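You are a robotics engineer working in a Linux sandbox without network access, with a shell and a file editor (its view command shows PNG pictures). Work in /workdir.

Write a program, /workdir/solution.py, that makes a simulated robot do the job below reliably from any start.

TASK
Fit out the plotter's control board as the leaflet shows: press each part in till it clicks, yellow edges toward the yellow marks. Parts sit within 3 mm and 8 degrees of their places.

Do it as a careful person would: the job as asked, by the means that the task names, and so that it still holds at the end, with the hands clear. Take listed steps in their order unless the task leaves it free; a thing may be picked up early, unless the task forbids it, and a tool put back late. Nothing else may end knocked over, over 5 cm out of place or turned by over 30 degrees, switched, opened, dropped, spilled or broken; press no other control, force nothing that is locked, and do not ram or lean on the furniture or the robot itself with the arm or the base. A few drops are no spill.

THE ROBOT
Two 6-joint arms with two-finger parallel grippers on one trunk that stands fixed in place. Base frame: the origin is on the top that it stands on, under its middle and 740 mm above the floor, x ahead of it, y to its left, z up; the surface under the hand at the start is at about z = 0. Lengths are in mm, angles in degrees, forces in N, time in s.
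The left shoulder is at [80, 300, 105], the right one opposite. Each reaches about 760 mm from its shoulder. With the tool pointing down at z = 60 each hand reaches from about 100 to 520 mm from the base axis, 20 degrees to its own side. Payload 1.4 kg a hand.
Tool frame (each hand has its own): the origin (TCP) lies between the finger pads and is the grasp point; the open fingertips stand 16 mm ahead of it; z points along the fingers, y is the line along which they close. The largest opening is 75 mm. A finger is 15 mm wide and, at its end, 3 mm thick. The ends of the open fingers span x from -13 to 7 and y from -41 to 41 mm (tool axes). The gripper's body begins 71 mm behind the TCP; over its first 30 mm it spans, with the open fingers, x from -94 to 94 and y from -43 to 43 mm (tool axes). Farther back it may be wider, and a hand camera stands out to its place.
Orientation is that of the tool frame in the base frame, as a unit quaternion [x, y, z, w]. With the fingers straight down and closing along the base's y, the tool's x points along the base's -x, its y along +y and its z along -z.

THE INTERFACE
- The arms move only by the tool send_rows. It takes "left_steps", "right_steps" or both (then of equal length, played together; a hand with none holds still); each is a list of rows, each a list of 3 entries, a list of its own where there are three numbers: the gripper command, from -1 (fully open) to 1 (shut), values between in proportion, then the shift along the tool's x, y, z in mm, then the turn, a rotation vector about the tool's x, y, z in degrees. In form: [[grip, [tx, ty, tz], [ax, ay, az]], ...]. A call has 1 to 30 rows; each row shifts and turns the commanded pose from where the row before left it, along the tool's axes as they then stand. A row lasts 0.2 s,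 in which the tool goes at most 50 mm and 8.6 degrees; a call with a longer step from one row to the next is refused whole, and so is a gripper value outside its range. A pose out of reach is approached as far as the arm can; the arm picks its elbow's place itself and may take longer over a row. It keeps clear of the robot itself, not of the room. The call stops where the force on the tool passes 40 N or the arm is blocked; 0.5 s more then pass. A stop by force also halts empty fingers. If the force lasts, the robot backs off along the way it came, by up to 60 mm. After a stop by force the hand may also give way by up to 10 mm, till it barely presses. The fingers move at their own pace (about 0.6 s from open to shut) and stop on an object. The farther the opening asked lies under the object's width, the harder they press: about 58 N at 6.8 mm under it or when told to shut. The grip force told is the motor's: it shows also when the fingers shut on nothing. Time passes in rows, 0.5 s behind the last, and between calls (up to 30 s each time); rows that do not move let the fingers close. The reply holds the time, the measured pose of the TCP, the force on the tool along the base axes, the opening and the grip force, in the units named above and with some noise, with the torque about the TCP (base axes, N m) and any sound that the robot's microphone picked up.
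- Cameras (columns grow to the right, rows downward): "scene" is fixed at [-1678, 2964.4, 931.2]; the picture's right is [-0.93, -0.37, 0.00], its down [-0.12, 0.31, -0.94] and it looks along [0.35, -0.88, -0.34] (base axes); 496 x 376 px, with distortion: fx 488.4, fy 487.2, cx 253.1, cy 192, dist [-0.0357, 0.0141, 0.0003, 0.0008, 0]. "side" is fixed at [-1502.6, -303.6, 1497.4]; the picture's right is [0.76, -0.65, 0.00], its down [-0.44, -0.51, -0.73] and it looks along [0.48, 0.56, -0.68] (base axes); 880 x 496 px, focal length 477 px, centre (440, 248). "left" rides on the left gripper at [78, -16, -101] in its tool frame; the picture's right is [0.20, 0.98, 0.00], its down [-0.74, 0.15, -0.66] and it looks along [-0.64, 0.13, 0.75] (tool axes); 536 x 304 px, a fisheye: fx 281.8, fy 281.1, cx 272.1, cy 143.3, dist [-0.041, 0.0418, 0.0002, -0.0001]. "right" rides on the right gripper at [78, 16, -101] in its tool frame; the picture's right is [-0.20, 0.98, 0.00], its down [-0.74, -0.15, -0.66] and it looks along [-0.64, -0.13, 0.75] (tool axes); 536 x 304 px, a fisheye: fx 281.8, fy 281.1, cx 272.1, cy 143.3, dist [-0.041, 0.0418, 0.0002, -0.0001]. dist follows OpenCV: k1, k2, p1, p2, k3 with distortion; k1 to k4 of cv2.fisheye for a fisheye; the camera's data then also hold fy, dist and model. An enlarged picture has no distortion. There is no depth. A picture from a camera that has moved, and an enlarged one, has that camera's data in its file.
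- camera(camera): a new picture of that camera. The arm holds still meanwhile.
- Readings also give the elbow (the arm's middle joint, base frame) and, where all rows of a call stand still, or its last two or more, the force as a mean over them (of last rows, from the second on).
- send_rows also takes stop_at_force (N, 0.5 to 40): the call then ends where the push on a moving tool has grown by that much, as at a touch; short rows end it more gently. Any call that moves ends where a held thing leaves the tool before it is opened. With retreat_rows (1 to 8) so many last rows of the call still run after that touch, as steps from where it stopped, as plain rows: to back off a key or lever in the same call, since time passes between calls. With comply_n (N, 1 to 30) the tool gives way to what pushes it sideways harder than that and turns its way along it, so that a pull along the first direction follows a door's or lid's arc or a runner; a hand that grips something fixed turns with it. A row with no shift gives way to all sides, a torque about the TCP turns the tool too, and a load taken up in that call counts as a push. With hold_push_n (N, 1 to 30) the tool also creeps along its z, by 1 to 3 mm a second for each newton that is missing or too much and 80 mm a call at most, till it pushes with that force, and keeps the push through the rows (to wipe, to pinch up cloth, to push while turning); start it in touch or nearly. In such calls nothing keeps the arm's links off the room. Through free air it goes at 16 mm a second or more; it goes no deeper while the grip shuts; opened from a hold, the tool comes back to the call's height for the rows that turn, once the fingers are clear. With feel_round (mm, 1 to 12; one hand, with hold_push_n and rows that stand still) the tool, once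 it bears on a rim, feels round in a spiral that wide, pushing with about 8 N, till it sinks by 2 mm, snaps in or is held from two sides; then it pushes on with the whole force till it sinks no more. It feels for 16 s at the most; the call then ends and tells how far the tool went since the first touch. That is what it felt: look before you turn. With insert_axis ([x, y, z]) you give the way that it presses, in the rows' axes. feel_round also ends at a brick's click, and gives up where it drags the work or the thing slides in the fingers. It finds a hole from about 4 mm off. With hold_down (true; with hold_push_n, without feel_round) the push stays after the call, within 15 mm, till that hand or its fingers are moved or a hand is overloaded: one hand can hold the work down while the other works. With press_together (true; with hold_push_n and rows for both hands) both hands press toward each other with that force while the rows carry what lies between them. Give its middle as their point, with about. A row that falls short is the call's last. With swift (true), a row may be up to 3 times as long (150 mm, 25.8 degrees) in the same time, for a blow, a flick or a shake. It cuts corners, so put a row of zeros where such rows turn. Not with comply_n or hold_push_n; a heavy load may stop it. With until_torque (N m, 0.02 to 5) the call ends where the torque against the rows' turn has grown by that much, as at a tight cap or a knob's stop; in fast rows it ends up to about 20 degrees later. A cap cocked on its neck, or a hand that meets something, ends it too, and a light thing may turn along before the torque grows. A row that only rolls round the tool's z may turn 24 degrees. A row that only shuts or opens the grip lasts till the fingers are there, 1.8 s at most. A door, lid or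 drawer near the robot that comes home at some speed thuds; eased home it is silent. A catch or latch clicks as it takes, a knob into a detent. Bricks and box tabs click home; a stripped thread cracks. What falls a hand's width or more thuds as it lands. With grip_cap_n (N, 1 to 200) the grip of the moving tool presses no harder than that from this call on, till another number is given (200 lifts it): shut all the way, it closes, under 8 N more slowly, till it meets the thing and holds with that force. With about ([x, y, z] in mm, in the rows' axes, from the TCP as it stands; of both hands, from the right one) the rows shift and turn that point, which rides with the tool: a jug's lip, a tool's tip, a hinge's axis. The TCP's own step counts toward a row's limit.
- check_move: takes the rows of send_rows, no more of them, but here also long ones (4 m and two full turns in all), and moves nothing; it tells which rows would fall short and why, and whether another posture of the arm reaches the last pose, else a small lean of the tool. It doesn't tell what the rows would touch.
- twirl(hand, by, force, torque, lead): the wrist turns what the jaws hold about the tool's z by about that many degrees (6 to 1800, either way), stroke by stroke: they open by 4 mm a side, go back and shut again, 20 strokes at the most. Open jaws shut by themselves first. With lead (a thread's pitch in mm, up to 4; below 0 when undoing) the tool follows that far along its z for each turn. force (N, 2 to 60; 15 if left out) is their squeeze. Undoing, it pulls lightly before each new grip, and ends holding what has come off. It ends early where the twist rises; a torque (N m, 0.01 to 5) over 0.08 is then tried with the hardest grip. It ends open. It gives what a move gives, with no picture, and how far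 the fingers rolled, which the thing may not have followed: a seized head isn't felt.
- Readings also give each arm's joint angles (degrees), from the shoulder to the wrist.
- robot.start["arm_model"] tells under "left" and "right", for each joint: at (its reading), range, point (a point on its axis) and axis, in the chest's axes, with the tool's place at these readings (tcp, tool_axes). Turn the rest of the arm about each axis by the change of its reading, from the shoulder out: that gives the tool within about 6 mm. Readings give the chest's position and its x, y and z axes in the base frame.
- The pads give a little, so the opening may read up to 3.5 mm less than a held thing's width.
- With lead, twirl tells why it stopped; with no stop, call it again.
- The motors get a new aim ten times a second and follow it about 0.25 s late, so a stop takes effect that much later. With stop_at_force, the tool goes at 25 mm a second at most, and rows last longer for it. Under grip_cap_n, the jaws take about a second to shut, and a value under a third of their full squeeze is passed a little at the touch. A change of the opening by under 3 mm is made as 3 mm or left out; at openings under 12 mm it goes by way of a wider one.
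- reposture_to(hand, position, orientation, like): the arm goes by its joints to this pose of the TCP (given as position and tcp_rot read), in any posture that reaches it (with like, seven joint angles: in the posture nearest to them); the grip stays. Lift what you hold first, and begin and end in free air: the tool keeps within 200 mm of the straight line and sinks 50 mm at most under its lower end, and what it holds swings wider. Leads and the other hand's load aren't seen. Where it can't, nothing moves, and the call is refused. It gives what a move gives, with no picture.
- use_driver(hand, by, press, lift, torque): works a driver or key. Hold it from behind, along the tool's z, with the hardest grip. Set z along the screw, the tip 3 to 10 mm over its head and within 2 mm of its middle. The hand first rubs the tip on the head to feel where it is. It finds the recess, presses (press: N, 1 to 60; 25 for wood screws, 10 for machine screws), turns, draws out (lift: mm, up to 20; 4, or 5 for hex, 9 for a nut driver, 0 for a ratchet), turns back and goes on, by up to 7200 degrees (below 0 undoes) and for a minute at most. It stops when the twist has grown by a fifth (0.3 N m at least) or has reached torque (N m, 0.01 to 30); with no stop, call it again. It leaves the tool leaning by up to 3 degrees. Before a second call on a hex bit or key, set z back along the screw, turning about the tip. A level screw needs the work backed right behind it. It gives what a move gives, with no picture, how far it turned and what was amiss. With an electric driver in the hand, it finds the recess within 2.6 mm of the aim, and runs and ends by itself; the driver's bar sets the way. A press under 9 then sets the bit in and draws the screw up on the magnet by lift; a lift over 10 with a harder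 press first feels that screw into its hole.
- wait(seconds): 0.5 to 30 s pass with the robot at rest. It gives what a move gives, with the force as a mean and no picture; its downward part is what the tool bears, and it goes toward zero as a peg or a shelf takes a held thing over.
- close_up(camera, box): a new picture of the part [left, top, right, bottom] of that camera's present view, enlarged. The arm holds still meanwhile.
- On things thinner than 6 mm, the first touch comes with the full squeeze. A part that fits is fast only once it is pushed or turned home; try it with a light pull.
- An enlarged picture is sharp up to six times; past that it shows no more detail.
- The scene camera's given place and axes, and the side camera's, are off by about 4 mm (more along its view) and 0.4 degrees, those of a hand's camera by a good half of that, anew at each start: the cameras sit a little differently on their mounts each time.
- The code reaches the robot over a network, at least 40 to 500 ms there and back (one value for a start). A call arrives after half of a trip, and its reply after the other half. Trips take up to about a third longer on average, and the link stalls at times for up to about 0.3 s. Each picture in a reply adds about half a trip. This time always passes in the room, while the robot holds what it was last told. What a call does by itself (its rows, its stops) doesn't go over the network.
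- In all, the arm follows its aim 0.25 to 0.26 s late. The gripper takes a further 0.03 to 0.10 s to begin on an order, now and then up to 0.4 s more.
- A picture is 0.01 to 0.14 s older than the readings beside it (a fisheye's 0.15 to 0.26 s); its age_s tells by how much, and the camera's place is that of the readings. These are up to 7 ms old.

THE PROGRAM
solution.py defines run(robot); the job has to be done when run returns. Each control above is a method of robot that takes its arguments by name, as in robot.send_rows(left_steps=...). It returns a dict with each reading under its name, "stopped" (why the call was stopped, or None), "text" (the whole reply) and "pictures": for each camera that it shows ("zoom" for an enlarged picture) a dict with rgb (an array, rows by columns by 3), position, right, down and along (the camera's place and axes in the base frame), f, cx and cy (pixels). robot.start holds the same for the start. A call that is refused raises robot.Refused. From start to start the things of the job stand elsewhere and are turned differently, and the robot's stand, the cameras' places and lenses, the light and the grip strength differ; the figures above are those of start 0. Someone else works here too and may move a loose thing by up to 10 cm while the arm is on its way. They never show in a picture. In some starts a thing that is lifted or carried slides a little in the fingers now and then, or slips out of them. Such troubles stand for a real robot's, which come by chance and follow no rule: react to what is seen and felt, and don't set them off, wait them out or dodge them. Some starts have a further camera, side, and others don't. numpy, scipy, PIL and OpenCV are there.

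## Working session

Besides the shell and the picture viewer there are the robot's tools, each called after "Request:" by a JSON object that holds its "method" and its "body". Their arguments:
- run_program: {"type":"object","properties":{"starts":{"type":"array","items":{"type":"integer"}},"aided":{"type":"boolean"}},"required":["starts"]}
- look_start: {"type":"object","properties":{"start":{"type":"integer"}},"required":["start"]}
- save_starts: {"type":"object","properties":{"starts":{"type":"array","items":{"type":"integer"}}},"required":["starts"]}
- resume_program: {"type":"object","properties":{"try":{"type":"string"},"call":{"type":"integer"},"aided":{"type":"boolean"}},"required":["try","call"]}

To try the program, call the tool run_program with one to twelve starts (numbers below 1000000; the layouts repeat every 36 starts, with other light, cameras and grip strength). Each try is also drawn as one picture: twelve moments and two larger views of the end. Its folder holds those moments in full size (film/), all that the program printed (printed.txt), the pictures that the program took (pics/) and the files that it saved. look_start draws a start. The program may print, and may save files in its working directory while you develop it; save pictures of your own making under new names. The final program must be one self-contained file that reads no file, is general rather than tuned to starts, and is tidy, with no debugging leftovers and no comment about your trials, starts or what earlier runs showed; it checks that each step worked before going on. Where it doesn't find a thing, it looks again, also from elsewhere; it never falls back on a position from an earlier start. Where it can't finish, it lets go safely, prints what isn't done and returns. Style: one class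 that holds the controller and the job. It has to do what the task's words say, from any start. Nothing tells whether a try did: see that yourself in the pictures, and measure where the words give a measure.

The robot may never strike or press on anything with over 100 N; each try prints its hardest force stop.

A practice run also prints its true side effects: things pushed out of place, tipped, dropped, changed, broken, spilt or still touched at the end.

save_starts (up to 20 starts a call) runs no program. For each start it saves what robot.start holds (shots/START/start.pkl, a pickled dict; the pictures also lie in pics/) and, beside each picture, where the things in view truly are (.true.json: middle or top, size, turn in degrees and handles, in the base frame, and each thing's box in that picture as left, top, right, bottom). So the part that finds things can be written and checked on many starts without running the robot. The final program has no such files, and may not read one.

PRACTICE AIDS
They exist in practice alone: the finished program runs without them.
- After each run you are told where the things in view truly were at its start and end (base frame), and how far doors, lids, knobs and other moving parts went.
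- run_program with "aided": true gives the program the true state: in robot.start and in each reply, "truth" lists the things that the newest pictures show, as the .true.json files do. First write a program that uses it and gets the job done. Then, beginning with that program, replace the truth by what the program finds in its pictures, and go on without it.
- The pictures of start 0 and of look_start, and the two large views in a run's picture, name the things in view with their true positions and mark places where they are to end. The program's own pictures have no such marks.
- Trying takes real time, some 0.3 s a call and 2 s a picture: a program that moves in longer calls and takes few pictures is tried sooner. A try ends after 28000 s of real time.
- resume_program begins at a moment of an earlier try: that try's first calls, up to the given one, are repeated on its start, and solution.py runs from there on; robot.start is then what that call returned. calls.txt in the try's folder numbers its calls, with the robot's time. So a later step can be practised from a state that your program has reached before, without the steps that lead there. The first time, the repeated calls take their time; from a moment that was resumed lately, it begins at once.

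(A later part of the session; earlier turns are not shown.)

```bash
cd /workdir; cat src/p_parts.py src/p_stuck.py
```

```text
    # ------------------------------------------------------------ planning how to hold a part

    def access(self, hand, shape, T, ways, play, solids, force=0):
        """The cost for a hand to come down with each of some grasps on a part at T, and to press it with a force;
        infinite where it can't."""
        arm, tools, cost = self.arm[hand], T @ ways.tool, np.full(len(ways.width), np.inf)
        k = np.nonzero((tools[:, 2, 2] < -.6) & (np.abs(tools[:, 2, 1]) < .5))[0]
        joints = backward(arm, np.array([tools[k], shift(0, 0, headroom(shape, T)) @ tools[k]]))
        reach = slack(arm, joints).min(0)
        k, joints, reach = k[reach > 1.5], joints[:, reach > 1.5], reach[reach > 1.5]
        if len(k):
            space = np.minimum(*(room(hand, tools[k], ways.width[k] + extra, solids) for extra in (play, -1.5)))
            fits = space > np.clip(1.1 - .4 * self.setbacks, -2, .3)
            k, joints, reach, space = k[fits], joints[:, fits], reach[fits], space[fits]
            free = self.clearance(hand, joints, self.furniture(), -99, False).min(0)
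            weakness = np.maximum(force - strength(arm, joints[0]), 0)
            cost[k] = np.where(free > 2, 10 / np.maximum(space, .3) + 10 * np.maximum(-space, 0) + 60 / reach + 60 / np.maximum(free, 2)
                               + 8 * (1 + tools[k, 2, 2]) + 60 * tools[k, 2, 1] ** 2 + 3 * weakness + .3 * weakness ** 2, np.inf)
        return cost

    def placing(self, hand, part, ways, goals):
        """The cost of setting a part down at each goal with each grasp."""
        solids, seated = self.things(part), goals[:, 2, 3] > BOARD_TOP
        sights = unit((goals[:, None] @ ways.tool @ self.mount[hand])[..., :3, 3] - goals[:, None, :3, 3])
        return (np.array([self.access(hand, part.shape, goal, ways, 6, solids, force) for goal, force in zip(goals, 27 * seated)])
                + 60 * np.maximum(.6 - sights[..., 2], 0) * seated[:, None])

    def relays(self, part, goals, count=50):
        """For each hand, some grasps to take a part over with, and what it costs from there to bring it to a goal."""
        ways = grasps(part.kind)
        last = {hand: cheapest(ways, self.placing(hand, part, ways, goals).min(0), count, self.random) for hand in SIDE}
        relays = {}
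        for hand in SIDE:
            between, final = cheapest(ways, 0, min(count, 150), self.random), some(last[OTHER[hand]], slice(100))
            between.cost += HANDOVER + (passing(part.shape, hand, between, final) + final.cost).min(1, initial=np.inf)
            relays[hand] = Record(**{name: np.r_[values, vars(between)[name]] for name, values in vars(last[hand]).items()})
        return relays

    def prospects(self, hand, part, ways, goals, relays):
        """What it costs to bring a part from each grasp to a goal: at once, and by way of each of the other hand's relays."""
        onward = relays[OTHER[hand]]
        return self.placing(hand, part, ways, goals).min(0), HANDOVER + passing(part.shape, hand, ways, onward) + onward.cost

    def grounded(self, part):
        """A lying part's pose, raised or lowered onto what seems to bear it."""
        corners, heights = carry(part.T, part.shape.corners), np.arange(-9, 9, .5)
        points = corners[corners[:, 2] < corners[:, 2].min() + 2] + heights[:, None, None] * Z
        clear = np.minimum(gap(points, near(self.things(part), middle(part), 60)), points[..., 2]).min(1) > -.1
        return shift(0, 0, min(heights[1:][clear[1:] & ~clear[:-1]], key=abs, default=0)) @ part.T

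    def pickup(self, part, goals, relays, count=60):
        """The cost, hand and grasp of the best way to pick a part up. The choice is the more varied, the more went wrong."""
        ways, solids, best = grasps(part.kind), self.things(part), (np.inf, None, None)
        holder = self.holder_of(part)
        for hand in SIDE:
            cost = self.access(hand, part.shape, self.grounded(part), ways, 5, solids)
            if holder is not None:
                cost += 2 * max(norm((holder - self.arm[OTHER[hand]].base)[:2, 3]) - 610, 0)
            options = cheapest(ways, cost, 400, self.random, 4)
            direct = cheapest(options, self.placing(hand, part, options, goals).min(0), 1, self.random, .3 + 2 * self.setbacks)
            others = cheapest(ways, cost, count, self.random, 2 + self.setbacks)
            others.cost += self.prospects(hand, part, others, goals, relays)[1].min(1, initial=np.inf)
            for choice in direct, others:
                if choice.cost.min(initial=np.inf) < best[0]:
                    best = choice.cost.min(), hand, some(choice, choice.cost.argmin())
        return best

    def pokes(self, hand, points, lean, solids, paths=np.zeros((1, 1, 3))):
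        """Poses in which the shut fingertips come down on some of these points and can slide along the paths from there.
        Returns the points' indices, the poses and their joint angles."""
        bearing, tilt, roll = self.random.uniform(0, (360, lean, 360), (len(points), 3)).T
        tools = shift(points) @ turn(2, bearing) @ turn(1, 180 - tilt) @ turn(2, roll) @ shift(-1, 0, -TIP)
        tools[:, 2, 3] += points[:, 2] - carry(tools, finger_points(0))[..., 2].min(1)
        stations = shift(paths) @ tools
        joints = backward(self.arm[hand], np.r_[stations, shift(0, 0, HOVER) @ stations[[0, -1]]])
        k = np.nonzero(slack(self.arm[hand], joints).min(0) > 3)[0][:500]
        k = k[self.clearance(hand, joints[:, k], self.surroundings(hand), -99).min(0) > 2]
        for station in stations:
            k = k[room(hand, shift(0, 0, 2.5) @ station[k], np.zeros(len(k)), solids) > 1.5] if len(k) else k
        if not len(k):
            raise Setback('there is no room for the fingers')
        return k, tools[k], joints[0, k]

    # ------------------------------------------------------------ taking, passing and setting down

    def track(self, hand, part, shift_error, turn_error):
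        """Takes a close look at a part that the hand is about to take."""
        view = self.masked(self.picture(hand, middle(part), part.shape.radius + 3 * shift_error + 4), part)
        if part.hand:
            view.blockers[9:21] = placed(part.T @ inv(part.held), gripper_solids(part.hand, round(part.width, 1)))
        found = rated(part.shape, view, part.T, shift_error + 1, turn_error + 2)
        if not found.good and not (found.fit > .6 and found.count > 80):
            found = hypotheses(part.kind, view, middle(part))[0]
            part.sure = found.good and norm(difference(found.T, part.T)[3:]) < 25
            if not part.sure:
                raise Setback('the part is not where it was')
        if not note(part, found, view, loosened(part, shift_error, turn_error)):
            raise Setback('the part lies the other way round')

    def inspect(self, hand, part, errors=(1.5, .4, 1.5, 1.5, 5, 1.5)):
        """Looks how a part sits in the fingers, given the errors along the tool's axes. False if it is the other way round."""
        part.T = self.tool(hand) @ part.held
        view = self.masked(self.picture(hand, middle(part), part.shape.radius + 8), part)
        axes = np.kron(np.eye(2), view.tool[:3, :3])
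        for doubt in (1, 3):
            known = Record(T=view.tool @ part.held, weight=axes @ np.diag((doubt * np.array(errors)) ** -2.) @ axes.T)
            found = scored(part.shape, view, hunt(part.shape, view, known))
            if found.good or found.fit > .55 and found.count > 80:
                same = note(part, found, view, loosened(known, 3, 3))
                part.held = inv(view.tool) @ part.T
                return same
        return True

    def check_hold(self, part):
        if self.width(part.hand) < part.width - min(3.5, part.width / 2):
            part.T, part.hand, part.sure = self.tool(part.hand) @ part.held, None, False
            raise Setback('the part has left the fingers')

    def clasp(self, hand, part, way):
        """Shuts the fingers on a part, and checks by their gap that they have it. One in the other hand is tugged at first."""
        arrived = norm(difference(self.tool(hand), part.T @ way.tool)[:3]) < 4
        if arrived:
            self.set_width(hand, 0)
        if arrived and part.hand:
            joints = self.joints(hand)
            for force in (5, 0):
                self.bear(hand, joints, -force * self.tool(hand)[:3, 2], 2)
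        if not (arrived and -2.4 < self.width(hand) - way.width < (0 if part.hand else 1.2)):
            self.set_width(hand, max(way.width + 7, self.width(hand)))
            self.glide(hand, self.tool(hand) @ shift(0, 0, -45))
            part.sure = False
            raise Setback('the fingers did not shut on the part')
        held = inv(self.tool(hand)) @ part.T
        held[1, 3] += (carry(inv(way.tool), part.shape.centre) - carry(held, part.shape.centre))[1]
        part.hand, part.held, part.width, part.misses = hand, held, self.width(hand), 0

    def take(self, hand, part, way):
        """Picks a lying part up."""
        tool, openings = part.T @ way.tool, np.minimum(way.width + np.array([14., 10, 7, 5]), OPEN)
        space = room(hand, np.array([self.grounded(part) @ way.tool] * 4), openings, self.things(part))
        up, rise = unit(Z - tool[2, 1] * tool[:3, 1]), headroom(part.shape, part.T)
        self.park(OTHER[hand])
        self.set_width(hand, openings[np.argmax(np.minimum(space, openings / 5 - way.width / 5))])
        self.travel(hand, backward(self.arm[hand], shift(0, 0, rise) @ tool))
        self.track(hand, part, 2, 1)
        self.glide(hand, shift(14 * up) @ part.T @ way.tool)
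        self.track(hand, part, .7, .4)
        self.settle(hand, backward(self.arm[hand], shift(14 * up) @ part.T @ way.tool), 1)
        if carry(part.T @ way.tool, finger_points(0))[:, 2].min() < lowest(part.shape, part.T) + 2.5:
            self.glide(hand, shift(5 * up) @ part.T @ way.tool, 5, .5)
            self.glide(hand, shift(-2 * up) @ part.T @ way.tool, 5)
        else:
            self.glide(hand, part.T @ way.tool, 5, .5)
        self.clasp(hand, part, way)
        height, part.moves = self.tool(hand)[2, 3], 0
        try:
            self.unnest(part)
            self.lift(hand, height + rise - self.tool(hand)[2, 3])
            if self.tool(hand)[2, 3] < height + rise - 12:
                raise Setback('the part does not come up')
        except Setback:
            part.sure = False
            self.let_go(part)
            raise
        self.check_hold(part)
        self.inspect(hand, part)

    def meeting(self, giver, part, way):
        """The giver's joint angles at which the other hand can come up to the part and the giver can draw back."""
        taker, count = OTHER[giver], 15000
        poses = pose(Rotation.random(count, self.random).as_matrix(), self.random.uniform((240, -90, 130), (400, 90, 260), (count, 3)))
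        strokes = shift(np.outer((0, -.5, -1), APPROACH * Z))[:, None]
        joints = {giver: backward(self.arm[giver], poses @ inv(part.held) @ strokes), taker: backward(self.arm[taker], poses @ way.tool @ strokes)}
        reach = np.min([slack(self.arm[hand], joints[hand]) for hand in SIDE], (0, 1))
        best = np.inf, None
        for k in np.nonzero(reach > 6)[0][:80]:
            free = min(self.clearance(hand, joints[hand][:, k], self.furniture(), 60).min() for hand in SIDE)
            apart = min(gap(arm_points(self.arm[hand], joints[hand][0, k]), self.arm_solids(OTHER[hand], joints[OTHER[hand]][0, k])).min()
                        for hand in SIDE)
            cost = 200 / reach[k] + 200 / max(free, 1) + 600 / max(apart - 50, 1) + sum(self.effort(hand, joints[hand][0, k]) for hand in SIDE)
            if free > 12 and apart > 65 and cost < best[0]:
                best = cost, joints[giver][0, k]
        return best[1]

    def hand_over(self, part, way, joints):
        """Passes a part to the other hand, with the giver at these joint angles."""
        giver, taker, width = part.hand, OTHER[part.hand], part.width
        self.park(taker)
        self.set_width(taker, way.width + 10)
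        self.travel(giver, joints)
        self.check_hold(part)
        self.inspect(giver, part, (1, .4, 1, 1, 3, 1))
        try:
            self.travel(taker, backward(self.arm[taker], part.T @ way.tool @ shift(0, 0, -APPROACH)))
            self.track(taker, part, 4, 1.5)
            for distance in (30, 14):
                self.glide(taker, part.T @ way.tool @ shift(0, 0, -distance))
                with suppress(Setback):
                    self.track(taker, part, .7, .4)
            self.glide(taker, part.T @ way.tool @ shift(0, 0, -14), 5, 1)
            before = self.tool(giver)
            self.glide(taker, part.T @ way.tool, 5, .5)
            part.T = self.tool(giver) @ inv(before) @ part.T
            self.clasp(taker, part, way)
        except Setback:
            self.back_off(taker, part)
            raise
        self.set_width(giver, width + 9)
        self.back_off(giver, part)
        self.check_hold(part)
        self.inspect(taker, part)

    def back_off(self, hand, part):
        """Draws an empty hand back from a part in the other one."""
        distance = APPROACH - norm(self.tool(hand)[:3, 3] - middle(part))
        if distance > 0:
            self.glide(hand, self.tool(hand) @ shift(0, 0, -distance))
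        self.park(hand)

    def let_go(self, part):
        """Opens the fingers just enough and draws them up from a part that stands by itself."""
        hand, part.T = part.hand, self.tool(part.hand) @ part.held
        self.anchor(hand)
        self.set_width(hand, part.width + 6.5)
        part.hand, part.weight = None, belief(part.T, 2, 4).weight
        self.lift(hand, headroom(part.shape, part.T))

    def resting_places(self, part, count):
        """Poses in which a part would lie by itself on the bare bench top, with room round it."""
        places = self.random.uniform((140, -330, 2), (460, 330, 2), (600, 3)) + self.board[1, 3] * Y
        places = places[gap(places + 4 * Z, np.r_[self.things(part), self.furniture()]) > 45][:count]
        rests = resting_poses(part.kind)
        return shift(places) @ turn(2, self.random.uniform(0, 360, len(places))) @ rests[np.arange(len(places)) % len(rests)]

    def set_aside(self, part):
        """Lays the held part on the bench top: so that it lies steadily, or else as it hangs from the fingers."""
        hand, goals, way = part.hand, self.resting_places(part, 200), one_way(inv(part.held), part.width + .8)
        hanging = shift(goals[:, :3, 3]) @ turn(2, self.random.uniform(0, 360, len(goals))) @ turn(0, 180) @ part.held
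        hanging[:, 2, 3] += 2 - np.minimum(lowest(part.shape, hanging), (hanging @ way.tool[0])[:, 2, 3] - TIP)
        cost = self.placing(hand, part, way, np.r_[goals, hanging])[:, 0] + np.repeat([0, 60], len(goals))
        if not np.isfinite(cost.min(initial=np.inf)):
            raise Setback('there is no place to lay the part')
        self.park(OTHER[hand])
        self.descend(hand, shift(-Z) @ np.r_[goals, hanging][np.argmin(cost + self.random.uniform(0, 3, len(cost)))] @ way.tool[0], 1)
        self.let_go(part)
        part.sure = False

    def pass_on(self, part, onward, costs):
        """Hands the part over with the best grasp for which both arms can meet. Tells whether there was one."""
        order = np.argsort(costs + 2 * self.setbacks * self.random.gumbel(size=len(costs)))
        for k in order[:min(12, np.isfinite(costs).sum())]:
            joints = self.meeting(part.hand, part, some(onward, k))
            if joints is not None:
                self.hand_over(part, some(onward, k), joints)
                return True
        return False

    def shove(self, part):
        """Pushes a part that lies where it can't be taken toward more open ground."""
        T, solids, count = self.grounded(part), self.things(part), 3000
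        corners, ways = carry(T, part.shape.corners), turn(2, self.random.uniform(0, 360, count))[:, :3, 0]
        moves, centre = ways * self.random.uniform(20, 60, (count, 1)), carry(T, part.shape.centre)
        starts = centre + ways * (((corners - centre) @ ways.T).min(0) - self.random.uniform(7, 12, count))[:, None]
        starts[:, 2] = corners[:, 2].min() + self.random.uniform(0, .4, count) * (np.ptp(corners[:, 2]) - 4)
        swept = corners + np.linspace(0, 1, 6)[1:, None, None, None] * moves[:, None] + 2 * Z
        ends, around = centre + moves, near(np.r_[solids, self.furniture()], centre, 130)
        out = np.hypot(ends[:, 0] - 60, np.abs(ends[:, 1]) - 300)
        cost = (20 * (gap(swept, around).min((0, 2)) < 0) - gap(ends + 4 * Z, around).clip(0, 45) / 2
                + np.maximum(np.abs(out - 300) - 100, 0) / 2 + self.random.gumbel(size=count))
        options, paths = [], np.linspace(0, 1, 4)[:, None, None] * (moves + 7 * ways)
        for hand in SIDE:
            self.park(hand)
            self.set_width(hand, 0)
        for hand in SIDE:
            with suppress(Setback):
                k, tools, _ = self.pokes(hand, starts, 50, solids, paths)
                gaps = gap(carry(tools, finger_points(0)), placed(T, part.shape.solids)).min(1)
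                options += [(cost[i] + 5 * tool[2, 2], hand, tool, paths[-1, i]) for i, tool in zip(k[gaps > 3], tools[gaps > 3])]
        if not options:
            raise Setback(f'the {part.kind} is out of reach')
        _, hand, tool, path = min(options, key=lambda option: option[0])
        self.travel(hand, backward(self.arm[hand], shift(0, 0, HOVER) @ tool))
        before, part.sure = middle(part), False
        with suppress(Setback):
            self.track(hand, part, 3, 1.5)
        tool = shift(middle(part) - before) @ tool
        self.descend(hand, tool)
        part.T, part.sure = shift(path) @ part.T, False
        self.glide(hand, shift(path) @ tool, 4)
        self.glide(hand, shift(.9 * path + HOVER * Z) @ tool)
    # ------------------------------------------------------------ parts that are stuck

    def jammed(self, part):
        """Whether a loose part stands with its prongs through the board."""
        T = inv(self.board) @ part.T
        return T[2, 2] > .9 and T[2, 3] < -3 and way_out(part.kind, T) > -1 and part.kind != 'knob'

    def sight_jam(self, hand, part):
        """Finds a jammed part anew. Returns the board's place as this hand finds it, and the part's place on it."""
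        T = inv(self.board) @ part.T
        view, board = self.sight_socket(hand, T)
        found = rated(part.shape, self.on_board(view, board, part), board @ T, 2.5, 4)
        part.sure = found.good
        if not found.good:
            raise Setback('the part is not where it was')
        sight, depth = carry(found.T, part.shape.centre) - view.eye[:3, 3], carry(inv(board) @ found.T, prongs(part.kind))[:, 2].min()
        T = inv(board) @ shift(sight * (-.8 - depth) / sight[2]) @ found.T
        part.T = self.board @ T
        return board, shift(*T[:2, 3], 0) @ turn(2, twist(T)[2])

    def stroke_grip(self, stroke):
        """The hand, its pose in the board's frame and its opening for a stroke; None where neither hand has room."""
        near_end, far_end = (stroke.brace + 7.5, stroke.back - 7.5) if stroke.brace < stroke.back else (stroke.back - 2.5, stroke.brace + 2.5)
        tools = stroke.line @ shift(0, (near_end + far_end) / 2, TIP + .8) @ turn(2, np.array([0, 180])) @ turn(0, 180) @ shift(1.5 * X)
        width, options = max(far_end - near_end, 0), []
        for hand in SIDE:
            joints = backward(self.arm[hand], np.array([shift(0, 0, rise) @ self.board @ tools for rise in (0, HOVER)]))
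            reach, space = slack(self.arm[hand], joints).min(0), room(hand, self.board @ tools, np.full(2, width), self.things())
            options += [(60 / reach[k] - 15 * min(space[k], 1) + self.effort(hand, joints[1, k]), hand, tools[k], width)
                        for k in np.nonzero((reach > 2) & (space > -2.5))[0]]
        return min(options, key=lambda option: option[0])[1:] if options else None

    def ease(self, part):
        """Slides a jammed part a little toward the board's edge. It yields only slowly, to the fingers' steady force."""
        board, T = self.sight_jam(self.face(middle(part)), part)
        plans = first_strokes(part.kind, T, np.r_[board_shape().solids, placed(inv(self.board), self.lying(part))])
        plans = [*itertools.islice(((stroke, grip) for stroke in plans if (grip := self.stroke_grip(stroke))), 1 + 2 * self.setbacks)]
        if not plans:
            raise Setback(f'the {part.kind} is jammed in the board')
        stroke, (hand, tool, width) = plans[-1]
        way, length = np.sign(stroke.back - stroke.brace), STROKE + 4 * (way_out(part.kind, stroke.end) < 3)
        self.park(OTHER[hand])
        self.set_width(hand, width)
        self.travel(hand, backward(self.arm[hand], shift(0, 0, HOVER) @ board @ tool))
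        self.glide(hand, shift(0, 0, 24) @ board @ tool)
        tool = self.sight_socket(hand, T)[1] @ tool
        self.glide(hand, shift(0, 0, 20) @ tool, 8, .5)
        self.glide(hand, tool, 4, .5)
        self.bear(hand, self.joints(hand), -(12 if way > 0 else 4) * Z, 3)
        aim = np.clip(width + way * (length + 14), 0, OPEN)
        self.set_width(hand, aim)
        self.wait(2)
        gaps = [self.width(hand)]
        while abs(gaps[-1] - gaps[0]) < length and abs(gaps[-1] - aim) > 2 and not self.readings['stopped']:
            if len(gaps) > 4 and abs(gaps[-1] - gaps[-5]) < .3:
                break
            self.wait(30)
            gaps.append(self.width(hand))
        self.anchor(hand)
        self.set_width(hand, max(gaps[-1] - 6 * way, 0))
        part.T, part.sure = shift(abs(gaps[-1] - gaps[0]) * (self.board @ stroke.line)[:3, 1]) @ part.T, abs(gaps[-1] - aim) > 2
        self.lift(hand, HOVER)
        if abs(gaps[-1] - gaps[0]) < 1.5:
            raise Setback(f'the {part.kind} does not yield')
        self.setbacks = 0

    def holder_of(self, part):
        """The pose of the holder that an upright part has its prongs in, if any."""
        if part.T[2, 2] > .9 and 3 < part.T[2, 3] < 15.5 and part.kind != 'knob':
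            return next((T for T in self.holders.values() if (np.abs(carry(inv(T), middle(part))[:2]) < (100, 72)).all()), None)

    def unnest(self, part):
        """Where a part that was just grasped has its prongs in a holder, draws it out while the other hand holds that down."""
        hand, other, joints, holder = part.hand, OTHER[part.hand], self.joints(part.hand), self.holder_of(part)
        if holder is None:
            return
        self.set_width(other, 0)
        spots = self.random.uniform((-80, -52, 5), (80, 52, 5), (6000, 3))
        k, tools, postures = self.pokes(other, carry(holder, spots), 55, self.things())
        apart = (spots[k] - carry(inv(holder), middle(part)))[:, :2]
        lever = (((88, 60) - spots[k, :2] * np.sign(apart)) / np.abs(apart)).min(1)
        pushes = np.minimum(strength(self.arm[other], postures), 28)
        pulls = np.minimum(pushes * lever / (1 + lever), .7 * strength(self.arm[hand], joints)).clip(8, 18)
        best, height = np.argmax(pushes * lever / (1 + lever)), self.tool(hand)[2, 3]
        self.descend(other, tools[best], 1.5)
        self.bear(other, self.joints(other), -pushes[best] * Z, 3)
        for count in range(1, 130):
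            force = min(4 * count, pulls[best])
            if force > 4 * count - 4:
                self.bear(hand, joints, force * Z, 4)
            else:
                self.wait(30)
            free = self.tool(hand)[2, 3] - height > 5 + .3 * force
            if free:
                break
        self.bear(hand, self.joints(hand) if free else joints, np.zeros(3))
        self.bear(other, postures[best], np.zeros(3))
        self.lift(other, HOVER)
        if not free:
            raise Setback(f'the {part.kind} is jammed in its holder')
```

```bash
cd /workdir; cat src/q_fit.py src/z_run.py; cat dev/harness.py; cat dev/sum.py; cat /tmp/ctx.sh
```

```text
    # ------------------------------------------------------------ fitting parts

    def watch(self, part, T):
        """Brings the other camera to where it sees the held part at T, across the line of sight of the hand's own.
        Returns the hands whose cameras have it in view."""
        hand, other, point = part.hand, OTHER[part.hand], carry(T, part.shape.centre)
        low, high = backward(self.arm[hand], shift(np.outer((0, 30), Z)) @ T @ inv(part.held))
        postures = np.array([low, high, low - 30 * jacobian(self.arm[hand], low) @ Z / STIFFNESS])
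        arm, raised = self.arm_solids(hand, low), self.arm_solids(hand, high)
        own, corners = unit(point - carry(T @ inv(part.held), self.mount[hand][:3, 3])), carry(T, part.shape.corners)
        options = np.concatenate([self.vantages(other, point, distance, (18, 60), 2500) for distance in (215, 270, 340, 420)])
        options = options[(self.clearance(other, options, np.r_[arm, raised]) > 32) & (apart(other, options, postures) > 30)]
        eyes, solids = (forward(self.arm[other], options) @ self.mount[other])[:, :3, 3], np.r_[arm, near(self.lying(), point, 60)]
        cost = 30 * (unit(point - eyes) @ own) ** 2 + norm(point - eyes) / 30 + self.effort(other, options)
        best = np.argsort(cost)[:120]
        cost = cost[best] + [40 * hidden(eye, corners, solids, -.5).mean() for eye in eyes[best]]
        for k in best[np.argsort(cost)[:3]]:
            with suppress(Setback):
                self.travel(other, options[k])
                return hand, other
        return hand,

    def sight_socket(self, hand, seat):
        """A close look at a socket, and the board's place as this hand finds it."""
        view = self.picture(hand, carry(self.board @ seat, 12 * Z), 62)
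        masked = self.masked(view, with_board=False)
        found = refine(board_shape(), [masked], belief(self.board, 2.5, .4), reaches=(14, 10, 6, 4, 3, 2))
        if found.fit < .5:
            found = hunt(board_shape(), masked, belief(self.board, 4, .6))
        if found.fit < .45:
            raise Setback('the socket is not to be seen')
        return view, found.T

    def on_board(self, view, board, part):
        """The view with the board and the other parts as things that may hide this one."""
        view = self.masked(view, part, False)
        view.blockers = np.r_[view.blockers, near(placed(board, board_shape().solids), middle(part), 45)]
        return view

    def sight_fit(self, part, seat, hands, doubt=1):
        """Finds with these hands' cameras how the part sits in the fingers, and where its seat is for the hand that has it."""
        (own, board), views = self.sight_socket(part.hand, seat), []
        for hand in hands[1:]:
            with suppress(Setback):
                other, seen = self.sight_socket(hand, seat)
                other.eye = board @ inv(seen) @ other.eye
                views.append(other)
        known = belief(own.tool @ part.held, doubt, 1.5 * doubt)
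        part.T = known.T
        views = [self.on_board(view, board, part) for view in (own, *views)]
        found = refine(part.shape, views, known, reaches=(8, 5, 3, 2, 2))
        if doubt > 1 or found.fit < .6:
            for first, second in itertools.permutations(views * 2 if len(views) == 1 else views):
                start = hunt(part.shape, second, loosened(hunt(part.shape, first, known), 1.5, 1.5)).T
                found = max(found, refine(part.shape, views, known, start, (5, 3, 2, 2)), key=lambda each: each.fit)
        if found.fit < .45:
            raise Setback('the part does not sit in the fingers as it should')
        part.T = found.T
        same = all(right_way_round(part, part.T, view) for view in views)
        part.held = inv(own.tool) @ part.T
        if not same:
            raise Setback('the part is the wrong way round')
        return board @ seat

    def land(self, part, goal, drifts, tolerance):
        """Sets the held part on its socket's rim, again and again till it comes to stand right above the goal.
        Each aim allows for the drifts that there were before."""
        hand, foot, rim = part.hand, part.held[:3, 3], KINDS[part.kind].shoulder
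        for count in range(16):
            aim = nudge(shift(rim * Z) @ goal @ inv(part.held), -np.mean(drifts, 0) * (1, 1, 0, 1, 1, 1), foot)
            rise = carry(aim, foot)[2] + 3 - carry(self.tool(hand), foot)[2]
            self.follow(hand, backward(self.arm[hand], np.array([shift(rise * Z) @ self.tool(hand), shift(3 * Z) @ aim, aim])))
            self.bear(hand, self.joints(hand), -6 * Z, 2)
            drifts.append(difference(self.tool(hand), aim, foot))
            part.T = self.tool(hand) @ part.held
            if astray(part, goal) < tolerance + .04 * count:
                return

    def press(self, hand):
        """Presses straight down, ever harder, till there is a click."""
        start = self.tool(hand)
        for force in np.unique(np.minimum((14, 22, 28, 34), strength(self.arm[hand], self.joints(hand)))):
            joints = backward(self.arm[hand], shift((self.tool(hand) - start)[2, 3] * Z) @ start)
            if not self.bear(hand, joints, -force * Z, 4) or self.clicked:
                break
        self.anchor(hand)

    def insert(self, part, step, seat):
        """Brings the held part over its socket and presses it in."""
        hand, rim, goal = part.hand, KINDS[part.kind].shoulder, self.board @ seat
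        self.park(OTHER[hand])
        self.travel(hand, backward(self.arm[hand], shift(0, 0, headroom(part.shape, goal)) @ goal @ inv(part.held)))
        self.check_hold(part)
        if not self.inspect(hand, part, (1, .4, 1, 1, 3, 1)):
            raise Setback('the part is the wrong way round')
        hands = self.watch(part, shift(0, 0, rim) @ goal)
        self.glide(hand, shift(0, 0, rim + 14) @ goal @ inv(part.held))
        goal, self.clicked = self.sight_fit(part, seat, hands, 2), False
        aim, aside, presses = shift(0, 0, rim + 3) @ goal @ inv(part.held), np.zeros(2), 0
        self.glide(hand, aim, 5)
        drifts = [difference(self.tool(hand), aim, part.held[:3, 3])]
        for count in range(12):
            self.land(part, shift(*aside, 0) @ goal, drifts, .5 if count else .8)
            goal = self.sight_fit(part, seat, hands)
            if astray(part, shift(*aside, 0) @ goal) < .75 + .06 * count or entered(part, goal):
                self.press(hand)
                goal = goal if self.clicked else self.sight_fit(part, seat, hands, 2)
                if self.clicked or presses and entered(part, goal):
                    self.let_go(part)
                    return self.confirm(part, step, seat)
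                presses += 1
                aside = (.3 + .15 * presses) * unit(self.random.normal(0, .4, 2) - (part.T - goal)[:2, 3])
            if presses > 5:
                break
        self.lift(hand, HOVER)
        raise Setback(f'the {part.kind} does not go in')

    def confirm(self, part, step, seat):
        """Looks whether a part that has clicked sits home in its socket. Otherwise it counts as loose, to be taken anew."""
        eyes = []
        for _ in range(4 * self.clicked):
            view, board = self.sight_socket(self.face(middle(part), eyes), seat)
            found = rated(part.shape, self.on_board(view, board, part), board @ seat @ shift(Z), (.5, .5, 2), 3)
            error = inv(board @ seat) @ found.T
            if found.good and norm(error[:3, 3]) < 2.5 and error[2, 2] > np.cos(np.radians(6)):
                part.T, part.step = self.board @ seat, step
                return
            eyes.append(view.eye[:3, 3])
        raise Setback(f'the {part.kind} does not sit in its socket')

    # ------------------------------------------------------------ the job

    def in_the_way(self, goal, part):
        """A loose part that lies too near to where another is to go."""
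        corners = carry(goal, np.r_[part.shape.corners, [part.shape.centre]])
        return next((other for other in self.loose() if other is not part
                     and min(gap(corners, placed(other.T, other.shape.solids)).min(),
                             gap(carry(other.T, other.shape.corners), placed(goal, part.shape.solids)).min()) < 12), None)

    def deliver(self, part, step):
        """Makes the next move with a held part: fits it, or gets a better hold for that."""
        seats, way = seats_of(*STEPS[step]), one_way(inv(part.held), part.width + .8)
        part.moves += 1
        if part.moves > 6:
            return self.set_aside(part)
        goals = self.board @ seats
        direct = self.placing(part.hand, part, way, goals)[:, 0] + 25 * part.misses
        if direct.min() > 45:
            relays = self.relays(part, goals, 800)
            costs = self.prospects(part.hand, part, way, goals, relays)[1][0]
            if costs.min(initial=np.inf) < direct.min() and self.pass_on(part, relays[OTHER[part.hand]], costs):
                return
        if direct.min() > 100:
            return self.set_aside(part)
        part.misses += 1
        self.insert(part, step, seats[direct.argmin()])

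    def fetch(self, choice, goals):
        """Takes the handiest of some parts for a goal. Where none can be brought there, moves one to a better place."""
        for count, places in (60, goals), (250, goals), (60, self.resting_places(choice[0], 12)):
            relays = self.relays(choice[0], places, count)
            (_, hand, way), part = min(((self.pickup(part, places, relays, count), part) for part in choice), key=lambda plan: plan[0][0])
            if hand and self.setbacks % 5 < 4:
                return self.take(hand, part, way)
        self.setbacks += 1
        self.shove(part)

    def advance(self, step):
        """Makes the next move toward one of the leaflet's steps."""
        kind, goals = STEPS[step][0], self.board @ seats_of(*STEPS[step])
        held = next((part for part in self.parts if part.hand), None)
        choice = [part for part in self.loose() if part.kind == kind]
        stuck = [part for part in self.loose() if self.jammed(part)]
        if held:
            wanted = held.kind == kind and not self.in_the_way(goals[0], held)
            return self.deliver(held, step) if wanted else self.set_aside(held)
        if stuck:
            return self.ease(min(stuck, key=lambda part: way_out(part.kind, inv(self.board) @ part.T)))
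        if not choice:
            self.search()
            raise Setback(f'no {kind} is to be found')
        other = self.in_the_way(goals[0], new_part(kind, goals[0]))
        if other and other.kind != kind:
            return self.fetch([other], self.resting_places(other, 12))
        self.fetch([other] if other else choice, goals)

    def recover(self):
        """Lifts the hands clear and looks again for the parts that are in doubt."""
        for hand in SIDE:
            if hand in self.unsure:
                self.anchor(hand)
            rise = CRUISE + 10 - self.tool(hand)[2, 3]
            if rise > 12:
                with suppress(Setback):
                    self.lift(hand, rise)
        doubtful = [part for part in self.loose() if not part.sure]
        for part in doubtful:
            self.forget(part)
        if doubtful:
            self.search(middle(doubtful[0]))

    def accomplish(self, step):
        """Works toward a step till it is done, and tries anew after setbacks."""
        self.setbacks = 0
        for _ in range(200):
            if any(part.step == step for part in self.parts):
                return
            try:
                self.recover()
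                self.advance(step)
            except (Setback, self.robot.Refused, ValueError):
                self.setbacks += 1
                if self.setbacks > 20:
                    raise
        raise Setback(f'the {STEPS[step][0]} gets no nearer to its socket')

    def finish(self):
        """Leaves the hands empty and clear."""
        for _ in range(3):
            with suppress(Setback, self.robot.Refused, ValueError):
                for part in self.parts:
                    if part.hand:
                        self.set_aside(part)
        for hand in SIDE:
            for _ in range(3):
                with suppress(Setback, self.robot.Refused):
                    self.park(hand)

    def work(self):
        try:
            self.calibrate()
            self.search()
            for step in range(len(STEPS)):
                self.accomplish(step)
        except (Setback, self.robot.Refused, ValueError) as trouble:
            print('Stopped:', trouble)
        self.finish()
        for step in sorted(set(range(len(STEPS))) - {part.step for part in self.parts}):
            print(f'Not done: step {step + 1}, the {STEPS[step][0]}.')
def run(robot):
    Fitter(robot).work()
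import os,sys,pickle,time,json,traceback
os.environ['OMP_NUM_THREADS']='1'
from main import *
import main
cv2.setNumThreads(1)
np.set_printoptions(suppress=True,precision=1,linewidth=200)
NAMES={'controller module':'controller','display module':'display','stepper driver module':'stepper','purple fuse':'fuse','relay':'relay','motor plug':'motor plug','power plug':'power plug','menu knob':'knob'}
class Tap:
    def __init__(s,robot,dev): s.robot=robot; s.dev=dev; s.start=robot.start; s.Refused=robot.Refused; s.calls=0; s.f=open('moves.pkl','wb')
    def __getattr__(s,name):
        def call(**k):
            s.calls+=1
            try: r=getattr(s.robot,name)(**k)
            except s.Refused as e: s.dev.log('  REFUSED',name,str(e)[:150]); raise
            for t in r.get('truth') or []: s.dev.see(t)
            s.dev.last_truth=r.get('truth') or s.dev.last_truth
            if name=='check_move':
                if 'would meet' in r['text']: s.dev.log('  check:',r['text'][:150])
            elif name not in('camera','close_up'):
                pickle.dump((s.calls,name,k,{a:b for a,b in r.items() if a not in('pictures',)},{h:c.copy() for h,c in s.dev.command.items()}),s.f); s.f.flush()
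                odd=[l for l in r['text'].split('\n') if not l.startswith(('time','left_','right_','chest','stops so far','left joints allow','right joints allow'))]
                if odd: s.dev.log('  >>',' | '.join(odd)[:200].replace('; the commanded pose is now the measured one',''))
            return r
        return call
def bare(v):
    return v and Record(**{**vars(v),'cache':{}})
def up(T): return T[2,:3]
_scored=main.scored; LAST=[]
def scored_(shape,view,found):
    r=_scored(shape,view,found); LAST.append(r); del LAST[:-60]; return r
main.scored=scored_
_refine=main.refine; RLAST=[]
def refine_(*a,**k):
    r=_refine(*a,**k); RLAST.append(r); del RLAST[:-5]; return r
main.refine=refine_
def sc(r): return 'fit %.2f col %.2f yel %.0f sh %.2f n%d'%(r.fit,r.colour,r.yellow,r.share,r.count)
class TimeUp(Exception): pass
class GiveUp(Exception): pass
class Dev(Fitter):
    def see(s,t):
        s.known=[u for u in s.known if not(u['name']==t['name'] and norm(np.subtract(u['centre'],t['centre']))<4)]+[t]
    n=0; tag=''; last_truth=[]; stop_at=None
    def __init__(s,robot,state=None):
        s.logf=open('log.txt','w'); s.t0=time.time(); s.truth={}; s.fitsf=open('fits.pkl','wb')
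        now=robot.start
        tap=Tap(robot,s)
        if state: tap.start=pickle.load(open(os.path.dirname(state)+'/start.pkl','rb'))
        s.known=list(tap.start.get('truth') or []); super().__init__(tap)
        pickle.dump({k:v for k,v in tap.start.items()},open('start.pkl','wb'))
        if state:
            s.load(state); tap.calls=s.calls_
            if 'left_position' in now: s.readings=now
    def log(s,*a):
        print(f"[{s.readings['time']:.0f} c{s.robot.calls} v{s.n-1}]",*a,file=s.logf,flush=True)
    def picture(s,hand,target=None,radius=0.):
        v=super().picture(hand,target,radius); v.n=s.n; v.tag=s.tag; v.target=target; v.mount=s.mount[hand].copy(); v.call=s.robot.calls; v.truth=s.last_truth
        w=bare(v); w.rgb=cv2.imencode('.jpg',v.rgb,[1,97])[1]; w.blockers=v.blockers
        pickle.dump(w,open(f'view{s.n:03d}.pkl','wb')); s.n+=1
        return v
    def fitted(s,kind,T,**k): pickle.dump((s.n-1,kind,T.copy(),k),s.fitsf); s.fitsf.flush()
    def near_truth(s,kind,c,fresh=False):
        t=[t for t in (s.last_truth if fresh else s.known) if NAMES.get(t['name'])==kind]
        if not t: return '-'
        t=min(t,key=lambda t:norm(t['centre']-c)); return f"d{(c-t['centre']).round().astype(int)} tilt {t.get('tilt')} yaw {t.get('yaw')}"
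    def pp(s,p): return f"{p.kind} {middle(p).round().astype(int)} up{up(p.T)} low {lowest(p.shape,p.T):.1f} y{p.yellow:.1f} | {s.near_truth(p.kind,middle(p))}"
    def calibrate(s):
        s.tag='calib'; super().calibrate(); s.log('calibrated',s.board[:2,3],len(s.sightings)); s.save('calib.pkl')
    def overlook(s,w):
        s.tag='over'; v=super().overlook(w); s.log('overlook',v.hand,v.eye[:3,3].round()); return v
    def examine(s,point,kinds,earlier):
        s.tag='exam'; p,e=super().examine(point,kinds,earlier)
        if p: s.fitted(p.kind,p.T)
        s.log('examine',point.round(),kinds,'best %.2f'%max(r.score for r in LAST[-8*len(kinds):]),s.pp(p) if p else 'NONE '+s.near_truth(kinds[0],point)); return p,e
    def study(s,p):
        s.tag='study'; super().study(p); s.fitted(p.kind,p.T); s.log('  study','ok' if p.sure else 'FAILED',s.pp(p))
    def search(s,*a,**k):
        s.log('search',a); super().search(*a,**k); s.log('searched; missing',dict(s.missing()),'holders',list(s.holders))
    def track(s,hand,p,*a):
        s.tag='track'; T=p.T
        try: super().track(hand,p,*a)
        finally: s.fitted(p.kind,LAST[-1].T,prior=T); s.log('    track',sc(LAST[-1]),difference(p.T,T,p.shape.centre))
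    def inspect(s,hand,p,*a):
        s.tag='inspect'; T=p.held
        try: return super().inspect(hand,p,*a)
        finally: s.fitted(p.kind,LAST[-1].T,held=p.held); s.log('    inspect',sc(LAST[-1]),difference(p.held,T,p.shape.centre),'y%.1f'%p.yellow)
    def take(s,hand,p,way):
        s.log('  take',hand,s.pp(p),'w %.1f cost %.0f'%(way.width,way.cost),'down %.2f'%(p.T@way.tool)[2,2]); super().take(hand,p,way)
    def clasp(s,hand,p,way):
        e=difference(s.tool(hand),p.T@way.tool)
        s.shut=[]
        try: super().clasp(hand,p,way)
        finally: s.log('    clasp w %.1f/%.1f'%(s.shut[0] if s.shut else -1,way.width),'now %.1f'%s.width(hand),'ov %.1f'%way.overlap,'err',(p.T@way.tool)[:3,:3].T@e[:3],'sag',s.sag[hand])
    shut=[]
    def set_width(s,hand,w,**k):
        super().set_width(hand,w,**k); s.shut=s.shut+[s.width(hand)]
    def hand_over(s,p,way,j):
        s.log('  hand_over',p.hand,'w %.1f cost %.0f'%(way.width,way.cost),'angle %.0f'%np.degrees(np.arccos(inv(p.held)[:3,2]@way.tool[:3,2])),j.round()); super().hand_over(p,way,j)
    def set_aside(s,p): s.log('  set_aside',p.kind); super().set_aside(p)
    def sight_socket(s,hand,seat):
        s.tag='seat'; v,B=super().sight_socket(hand,seat); s.fitted('board',B); s.pair=(getattr(s,'pair',[])+[(v,B,RLAST[-1].fit)])[-2:]; return v,B
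    def sight_fit(s,p,seat,hands,doubt=1):
        held=p.held; s.pair=[]
        try: g=super().sight_fit(p,seat,hands,doubt)
        finally:
            if s.pair:
                (v0,B0,f0),(v1,B1,f1)=s.pair[0],s.pair[-1]
                pickle.dump((v0.n,p.kind,p.T.copy(),{}),s.fitsf); s.fitted(p.kind,B1@inv(B0)@p.T)
        e=inv(g)@p.T
        s.log('    fit b %.2f %.2f p %.2f'%(f0,f1,max(r.fit for r in RLAST[-1:])),'rel',e[:3,3],twist(e),'held',difference(p.held,held,p.shape.centre)[:3],'F',s.readings[p.hand+'_force']); return g
    def land(s,p,goal,drifts,tol):
        n=len(drifts); super().land(p,goal,drifts,tol)
        s.log('    land',len(drifts)-n,'astray %.2f'%astray(p,goal),' '.join('%.1f,%.1f'%(d[0],d[1]) for d in drifts[n-(n==1):]))
    def watch(s,p,T):
        r=super().watch(p,T); c=carry(T,p.shape.centre); e=s.eye(OTHER[p.hand])[:3,3]-c; o=unit(carry(T@inv(p.held),s.mount[p.hand][:3,3])-c)
        s.log('    watch',len(r),'d %.0f el %.2f own el %.2f cos %.2f'%(norm(e),unit(e)[2],o[2],unit(e)@o)); return r
    def wait(s,t):
        super().wait(t); s.log('      wait',[(s.width(h),round(s.tool(h)[2,3],1),s.readings[h+'_force'][2]) for h in SIDE])
        if time.time()-s.t0>s.limit: raise TimeUp
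    def sight_jam(s,h,p):
        s.tag='jam'
        try: B,T=super().sight_jam(h,p)
        finally: s.fitted(p.kind,LAST[-1].T)
        s.log('  jam',p.kind,T[:2,3],'%.0f out %.1f'%(twist(T)[2],way_out(p.kind,T)),sc(LAST[-1]),s.near_truth(p.kind,middle(p),True)); return B,T
    def stroke_grip(s,k):
        r=super().stroke_grip(k); s.log('    stroke',k.line[:2,1],'brace %.1f back %.1f'%(k.brace,k.back),r and (r[0],round(r[2],1))); return r
    def shove(s,p): s.log('  shove',s.pp(p)); super().shove(p)
    def pokes(s,h,*a): r=super().pokes(h,*a); s.log('    pokes',h,len(r[0])); return r
    def confirm(s,p,*a):
        try: super().confirm(p,*a)
        finally: s.fitted(p.kind,LAST[-1].T); s.log('  confirm',p.step,s.clicked,sc(LAST[-1]),s.near_truth(p.kind,middle(p),True))
    def bear(s,hand,j,force,*a,**k):
        r=super().bear(hand,j,force,*a,**k)
        if norm(force)>7: s.log('    bear',force,difference(s.tool(hand),forward(s.arm[hand],j))[:3],s.readings[hand+'_force'])
        return r
    def insert(s,p,step,seat):
        T=s.board@seat@inv(p.held); s.log('  insert',p.hand,p.kind,'down %.2f str %.0f'%(T[2,2],strength(s.arm[p.hand],backward(s.arm[p.hand],T)))); super().insert(p,step,seat)
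    limit=1e9; patience=99
    def advance(s,step):
        if time.time()-s.t0>s.limit: raise TimeUp
        if s.setbacks>s.patience: raise GiveUp
        s.save(f'state{s.robot.calls:04d}.pkl'); s.log('STEP',step,STEPS[step][0],'cpu %.0f real %.0f'%(time.process_time(),time.time()-s.t0))
        try: super().advance(step)
        except (Setback,ValueError,s.robot.Refused) as e: s.log('  SETBACK',repr(e)[:110],[f.name for f in traceback.extract_tb(e.__traceback__) if 'main' in f.filename][1:]); raise
    def recover(s):
        try: super().recover()
        except (Setback,ValueError,s.robot.Refused) as e: s.log('  SETBACK in recover',repr(e)[:110],[f.name for f in traceback.extract_tb(e.__traceback__) if 'main' in f.filename]); raise
    def save(s,name):
        s.calls_=s.robot.calls
        d={k:v for k,v in vars(s).items() if k not in('robot','logf','fitsf','t0','pair')}
        d['readings']={k:v for k,v in s.readings.items() if k!='pictures'}
        d['parts']=[Record(**{**vars(p),'shape':None,'view':bare(p.view) if not p.sure else None}) for p in s.parts]; d['overviews']=[bare(v) for v in s.overviews]
        pickle.dump(d,open(name,'wb'))
    def load(s,name):
        if name in SIDE: return Fitter.load(s,name)
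        vars(s).update(pickle.load(open(name,'rb')))
        for p in s.parts: vars(p).update({**vars(new_part(p.kind,p.T)),**vars(p),'shape':part_shape(p.kind)})
def surveyed(robot,cls=Dev):
    f=cls(robot); index=json.load(open('/workdir/dev/states/index.json')); fl=float(robot.start['pictures']['scene']['position'][0])
    f.number=next(k for k,v in index.items() if v==fl)
    keep={k:getattr(f,k) for k in('readings','command','unsure','grip','n')}
    f.load(f'/workdir/dev/states/{f.number}.pkl'); vars(f).update(keep)
    for h in SIDE: f.park(h)
    return f
def fresh(limit=2000,patience=5):
    def body(f):
        f.calibrate(); f.search(); f.save('survey.pkl'); steps(f,limit=limit,patience=patience)
    return guarded(body,Dev)
def guarded(body,make=surveyed):
    def run(robot):
        f=make(robot)
        try: body(f)
        except TimeUp: f.log('TIME UP')
        except Exception: f.log('EXC',traceback.format_exc()[-900:])
        f.log('END cpu %.0f real %.0f mem %.0f'%(time.process_time(),time.time()-f.t0,__import__('resource').getrusage(0).ru_maxrss/1024))
    return run
def steps(f,which=range(12),limit=2400,patience=5):
    f.limit,f.patience=limit,patience
    for step in which:
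        try: f.accomplish(step)
        except GiveUp:
            f.log('GAVE UP',step); f.finish()
            f.parts=[p for p in f.parts if not(p.step is None and f.jammed(p))]
    f.finish(); f.log('DONE',sorted(p.step for p in f.parts if p.step is not None))
import sys,re
for d in sys.argv[1:]:
    out=[]; step=None; fits=0
    for l in open(f'/workdir/runs/{d}/log.txt'):
        if not l.startswith('['): out.append(l.strip()[:110]); continue
        head,t=l.split('] ',1); t=t.strip(); w=t.split()
        if fits and w[0] not in('fit','bear','>>','land'): out.append(f'f{fits}'); fits=0
        if w[0]=='STEP':
            if w[1]!=step: step=w[1]; out.append(f'\n {step}@{head[1:].split()[0]}:')
        elif w[0]=='take': out.append('T'+w[1][0])
        elif w[0]=='hand_over': out.append('H')
        elif w[0]=='insert': out.append('I')
        elif w[0]=='fit': fits+=1
        elif w[0]=='watch' and w[1]=='1': out.append('solo')
        elif w[0]=='jam': out.append('j'+t.split('out ')[1].split()[0])
        elif w[0] in('shove','set_aside','push_home','search'): out.append(w[0])
        elif w[0]=='confirm': out.append('ok' if w[1]!='None' else 'BAD')
        elif w[0]=='SETBACK': out.append('!'+head.split()[1]+':'+re.sub(r"Setback\(|the |'|\)",'',t[8:].split(' [')[0])[:34])
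        elif w[0] in('GAVE','DONE','END','TIME','EXC'): out.append(t[:60])
    print(d,' '.join(out).replace('\n ','| '))
#!/bin/bash
# ctx.sh DIR c0 c1
awk -v a=$2 -v b=$3 '{c=substr($2,2)+0; if (c>=a && c<=b) print}' /workdir/runs/$1/log.txt | cut -c1-${4:-190}
```

```bash
cd /workdir; python3 dev/sum.py 041_start{0,1,2,3,5,10} | cut -c1-2600
```

```text
041_start0 search | 0@206: j9.7 search j2.7 !c166:display does not yield search j6.8 search Tl I f2 ok | 1@776: Tl !c277:part does not come up search Tl !c310:part does not come up search Tl !c346:part does not come up search Tl !c374:part does not come up search shove search Tl !c433:part does not come up search Tl !c468:arm was stopped on its way search Tl !c507:part does not come up search j0.3 search Tl !c568:fingers did not shut on part search Tl !c590:fingers did not shut on part search Tl H I f2 ok | 2@1546: Tl H I f4 ok | 3@1664: Tl H I f2 ok | 4@1754: Tl H I f4 ok | 5@1913: shove search Tl H I f3 ok | 6@2055: Tr H I f3 ok | 7@2152: Tr H I f2 ok | 8@2248: Tr H I f2 ok | 9@2342: Tr H I f2 ok | 10@2429: Tr H I f3 ok | 11@2562: Tl I f2 ok DONE [0, 1, 2, 3, 4, 5, 6, 7, 8, 9, 10, 11] END cpu 276 real 3160 mem 513
041_start1 search | 0@198: j41.8 j36.8 j31.8 j26.4 j21.1 j15.8 j10.5 search j7.1 search j3.3 !c393:controller does not yield search j2.2 !c422:controller does not yield search j2.9 search Tr H !c508:fingers did not shut on part H H I f3 ok | 1@3457: Tr H H !c700:fingers did not shut on part H !c728:fingers did not shut on part H I f3 ok | 2@3785: Tl H I f2 ok | 3@3909: Tl H I f3 ok | 4@4035: Tl H I f2 ok | 5@4170: Tl set_aside search Tl H I f2 ok | 6@4364: Tl H I f5 ok | 7@4558: Tr H I f2 ok | 8@4668: Tr H I f3 ok | 9@4824: Tr H H !c1524:fingers did not shut on part H I f2 ok | 10@5018: Tr set_aside search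 Tr set_aside search Tr H H I f3 ok | 11@5402: Tr !c1804:part is not where it was search Tr I f2 ok DONE [0, 1, 2, 3, 4, 5, 6, 7, 8, 9, 10, 11] END cpu 258 real 5712 mem 467
041_start2 search | 0@432: j59.9 j55.2 j49.6 j44.5 j39.4 j34.3 j29.7 !c360:motor plug does not yield search j29.1 j31.4 j26.6 j21.4 j16.1 j11.0 j6.2 search j62.2 j56.9 j52.4 j47.1 j41.9 j36.2 j31.4 j26.6 !c886:stepper does not yield search j26.2 j21.9 j16.2 j12.2 !c1074:stepper does not yield search j11.9 j7.3 TIME UP END cpu 224 real 6504 mem 545
041_start3 search | 0@275: j28.5 j22.2 j16.1 j10.0 search j8.6 !c263:motor plug does not yield search j8.8 !c294:motor plug does not yield search j9.6 search j8.6 j8.9 !c396:motor plug does not yield search j8.4 search j8.5 !c462:motor plug does not yield search j8.8 search j8.9 !c546:motor plug does not yield search j8.9 search j8.5 !c643:motor plug does not yield search j8.8 search j8.7 !c722:motor plug does not yield search j8.4 !c755:motor plug does not yield search j8.4 !c793:motor plug does not yield search j8.4 j8.2 search Tl I f2 ok | 1@2887: Tr I f3 ok | 2@2984: Tr !c1002:fingers did not shut on part search Tr H I f2 ok | 3@3163: Tl H I f4 ok | 4@3331: Tl H I f2 ok | 5@3432: shove search shove search Tl set_aside search Tl set_aside search Tl H I f5 ok | 6@3929: Tr H I f2 ok | 7@4069: Tr H I f2 ok | 8@4183: Tr H I f2 ok | 9@4293: Tr !c1806:part is not where it was search Tl H I f2 ok | 10@4444: Tr H I f2 ok | 11@4562: Tl !c1970:part is not where it was search shove !c1979:knob is out of reach shove !c1981:knob is out of reach shove !c1983:knob is out of reach shove !c1985:knob is out of reach GAVE UP 11 DONE [0, 1, 2, 3, 4, 5, 6, 7, 8, 9, 10] END cpu 363 real 5036 mem 523
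041_start5 search | 0@235: j54.8 j48.7 j46.9 j44.8 j41.9 !c243:motor plug does not yield j42.2 j41.8 j40.1 j46.0 j43.1 j42.1 j39.1 j35.3 j29.8 !c496:motor plug does not yield j29.2 j24.1 j20.0 !c575:motor plug does not yield search j18.6 j17.9 j13.4 j8.5 j4.8 search Tl I f2 ok | 1@5102: Tr I f2 ok | 2@5168: Tl H I f2 ok | 3@5306: Tl H I f2 ok | 4@5433: Tl H I f2 ok | 5@5537: Tr !c1065:fingers did not shut on part search Tr set_aside search Tl H I f3 ok | 6@5790: Tr !c1207:fingers did not shut on part search Tr H H I f2 ok | 7@6011: Tr H I f2 ok | 8@6125: Tr H H I f3 ok | 9@6303: Tr H H I f2 ok | 10@6471: Tr set_aside search Tl H I f2 ok | 11@6640: Tr !c1712:part is not where it was search Tr I f2 ok DONE [0, 1, 2, 3, 4, 5, 6, 7, 8, 9, 10, 11] END cpu 247 real 6283 mem 555
041_start10 search | 0@302: j14.1 j9.9 j7.5 j5.1 search j65.0 !c298:motor plug does not yield j65.4 j64.2 j62.9 !c379:motor plug does not yield j62.8 j65.7 j60.6 j62.1 j62.6 j59.4 j53.8 j49.3 j43.8 j41.5 j36.3 j30.9 j27.4 j22.4 j18.0 j13.2 j9.1 j4.9 j4.0 !c901:motor plug does not yield j4.0 !c928:motor plug does not yield j3.4 !c954:motor plug does not yield j3.5 !c978:motor plug does not yield !c979:part is not where it was search Tl I f2 ok | 1@7143: Tr I f2 ok | 2@7205: Tr H I f2 ok | 3@7314: Tl H I f2 ok | 4@7409: Tl H I f3 ok | 5@7535: Tl H H I f2 ok | 6@7686: Tl !c1405:part is not where it was search search !c1583:no relay is to be found TIME UP END cpu 263 real 6682 mem 527
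```

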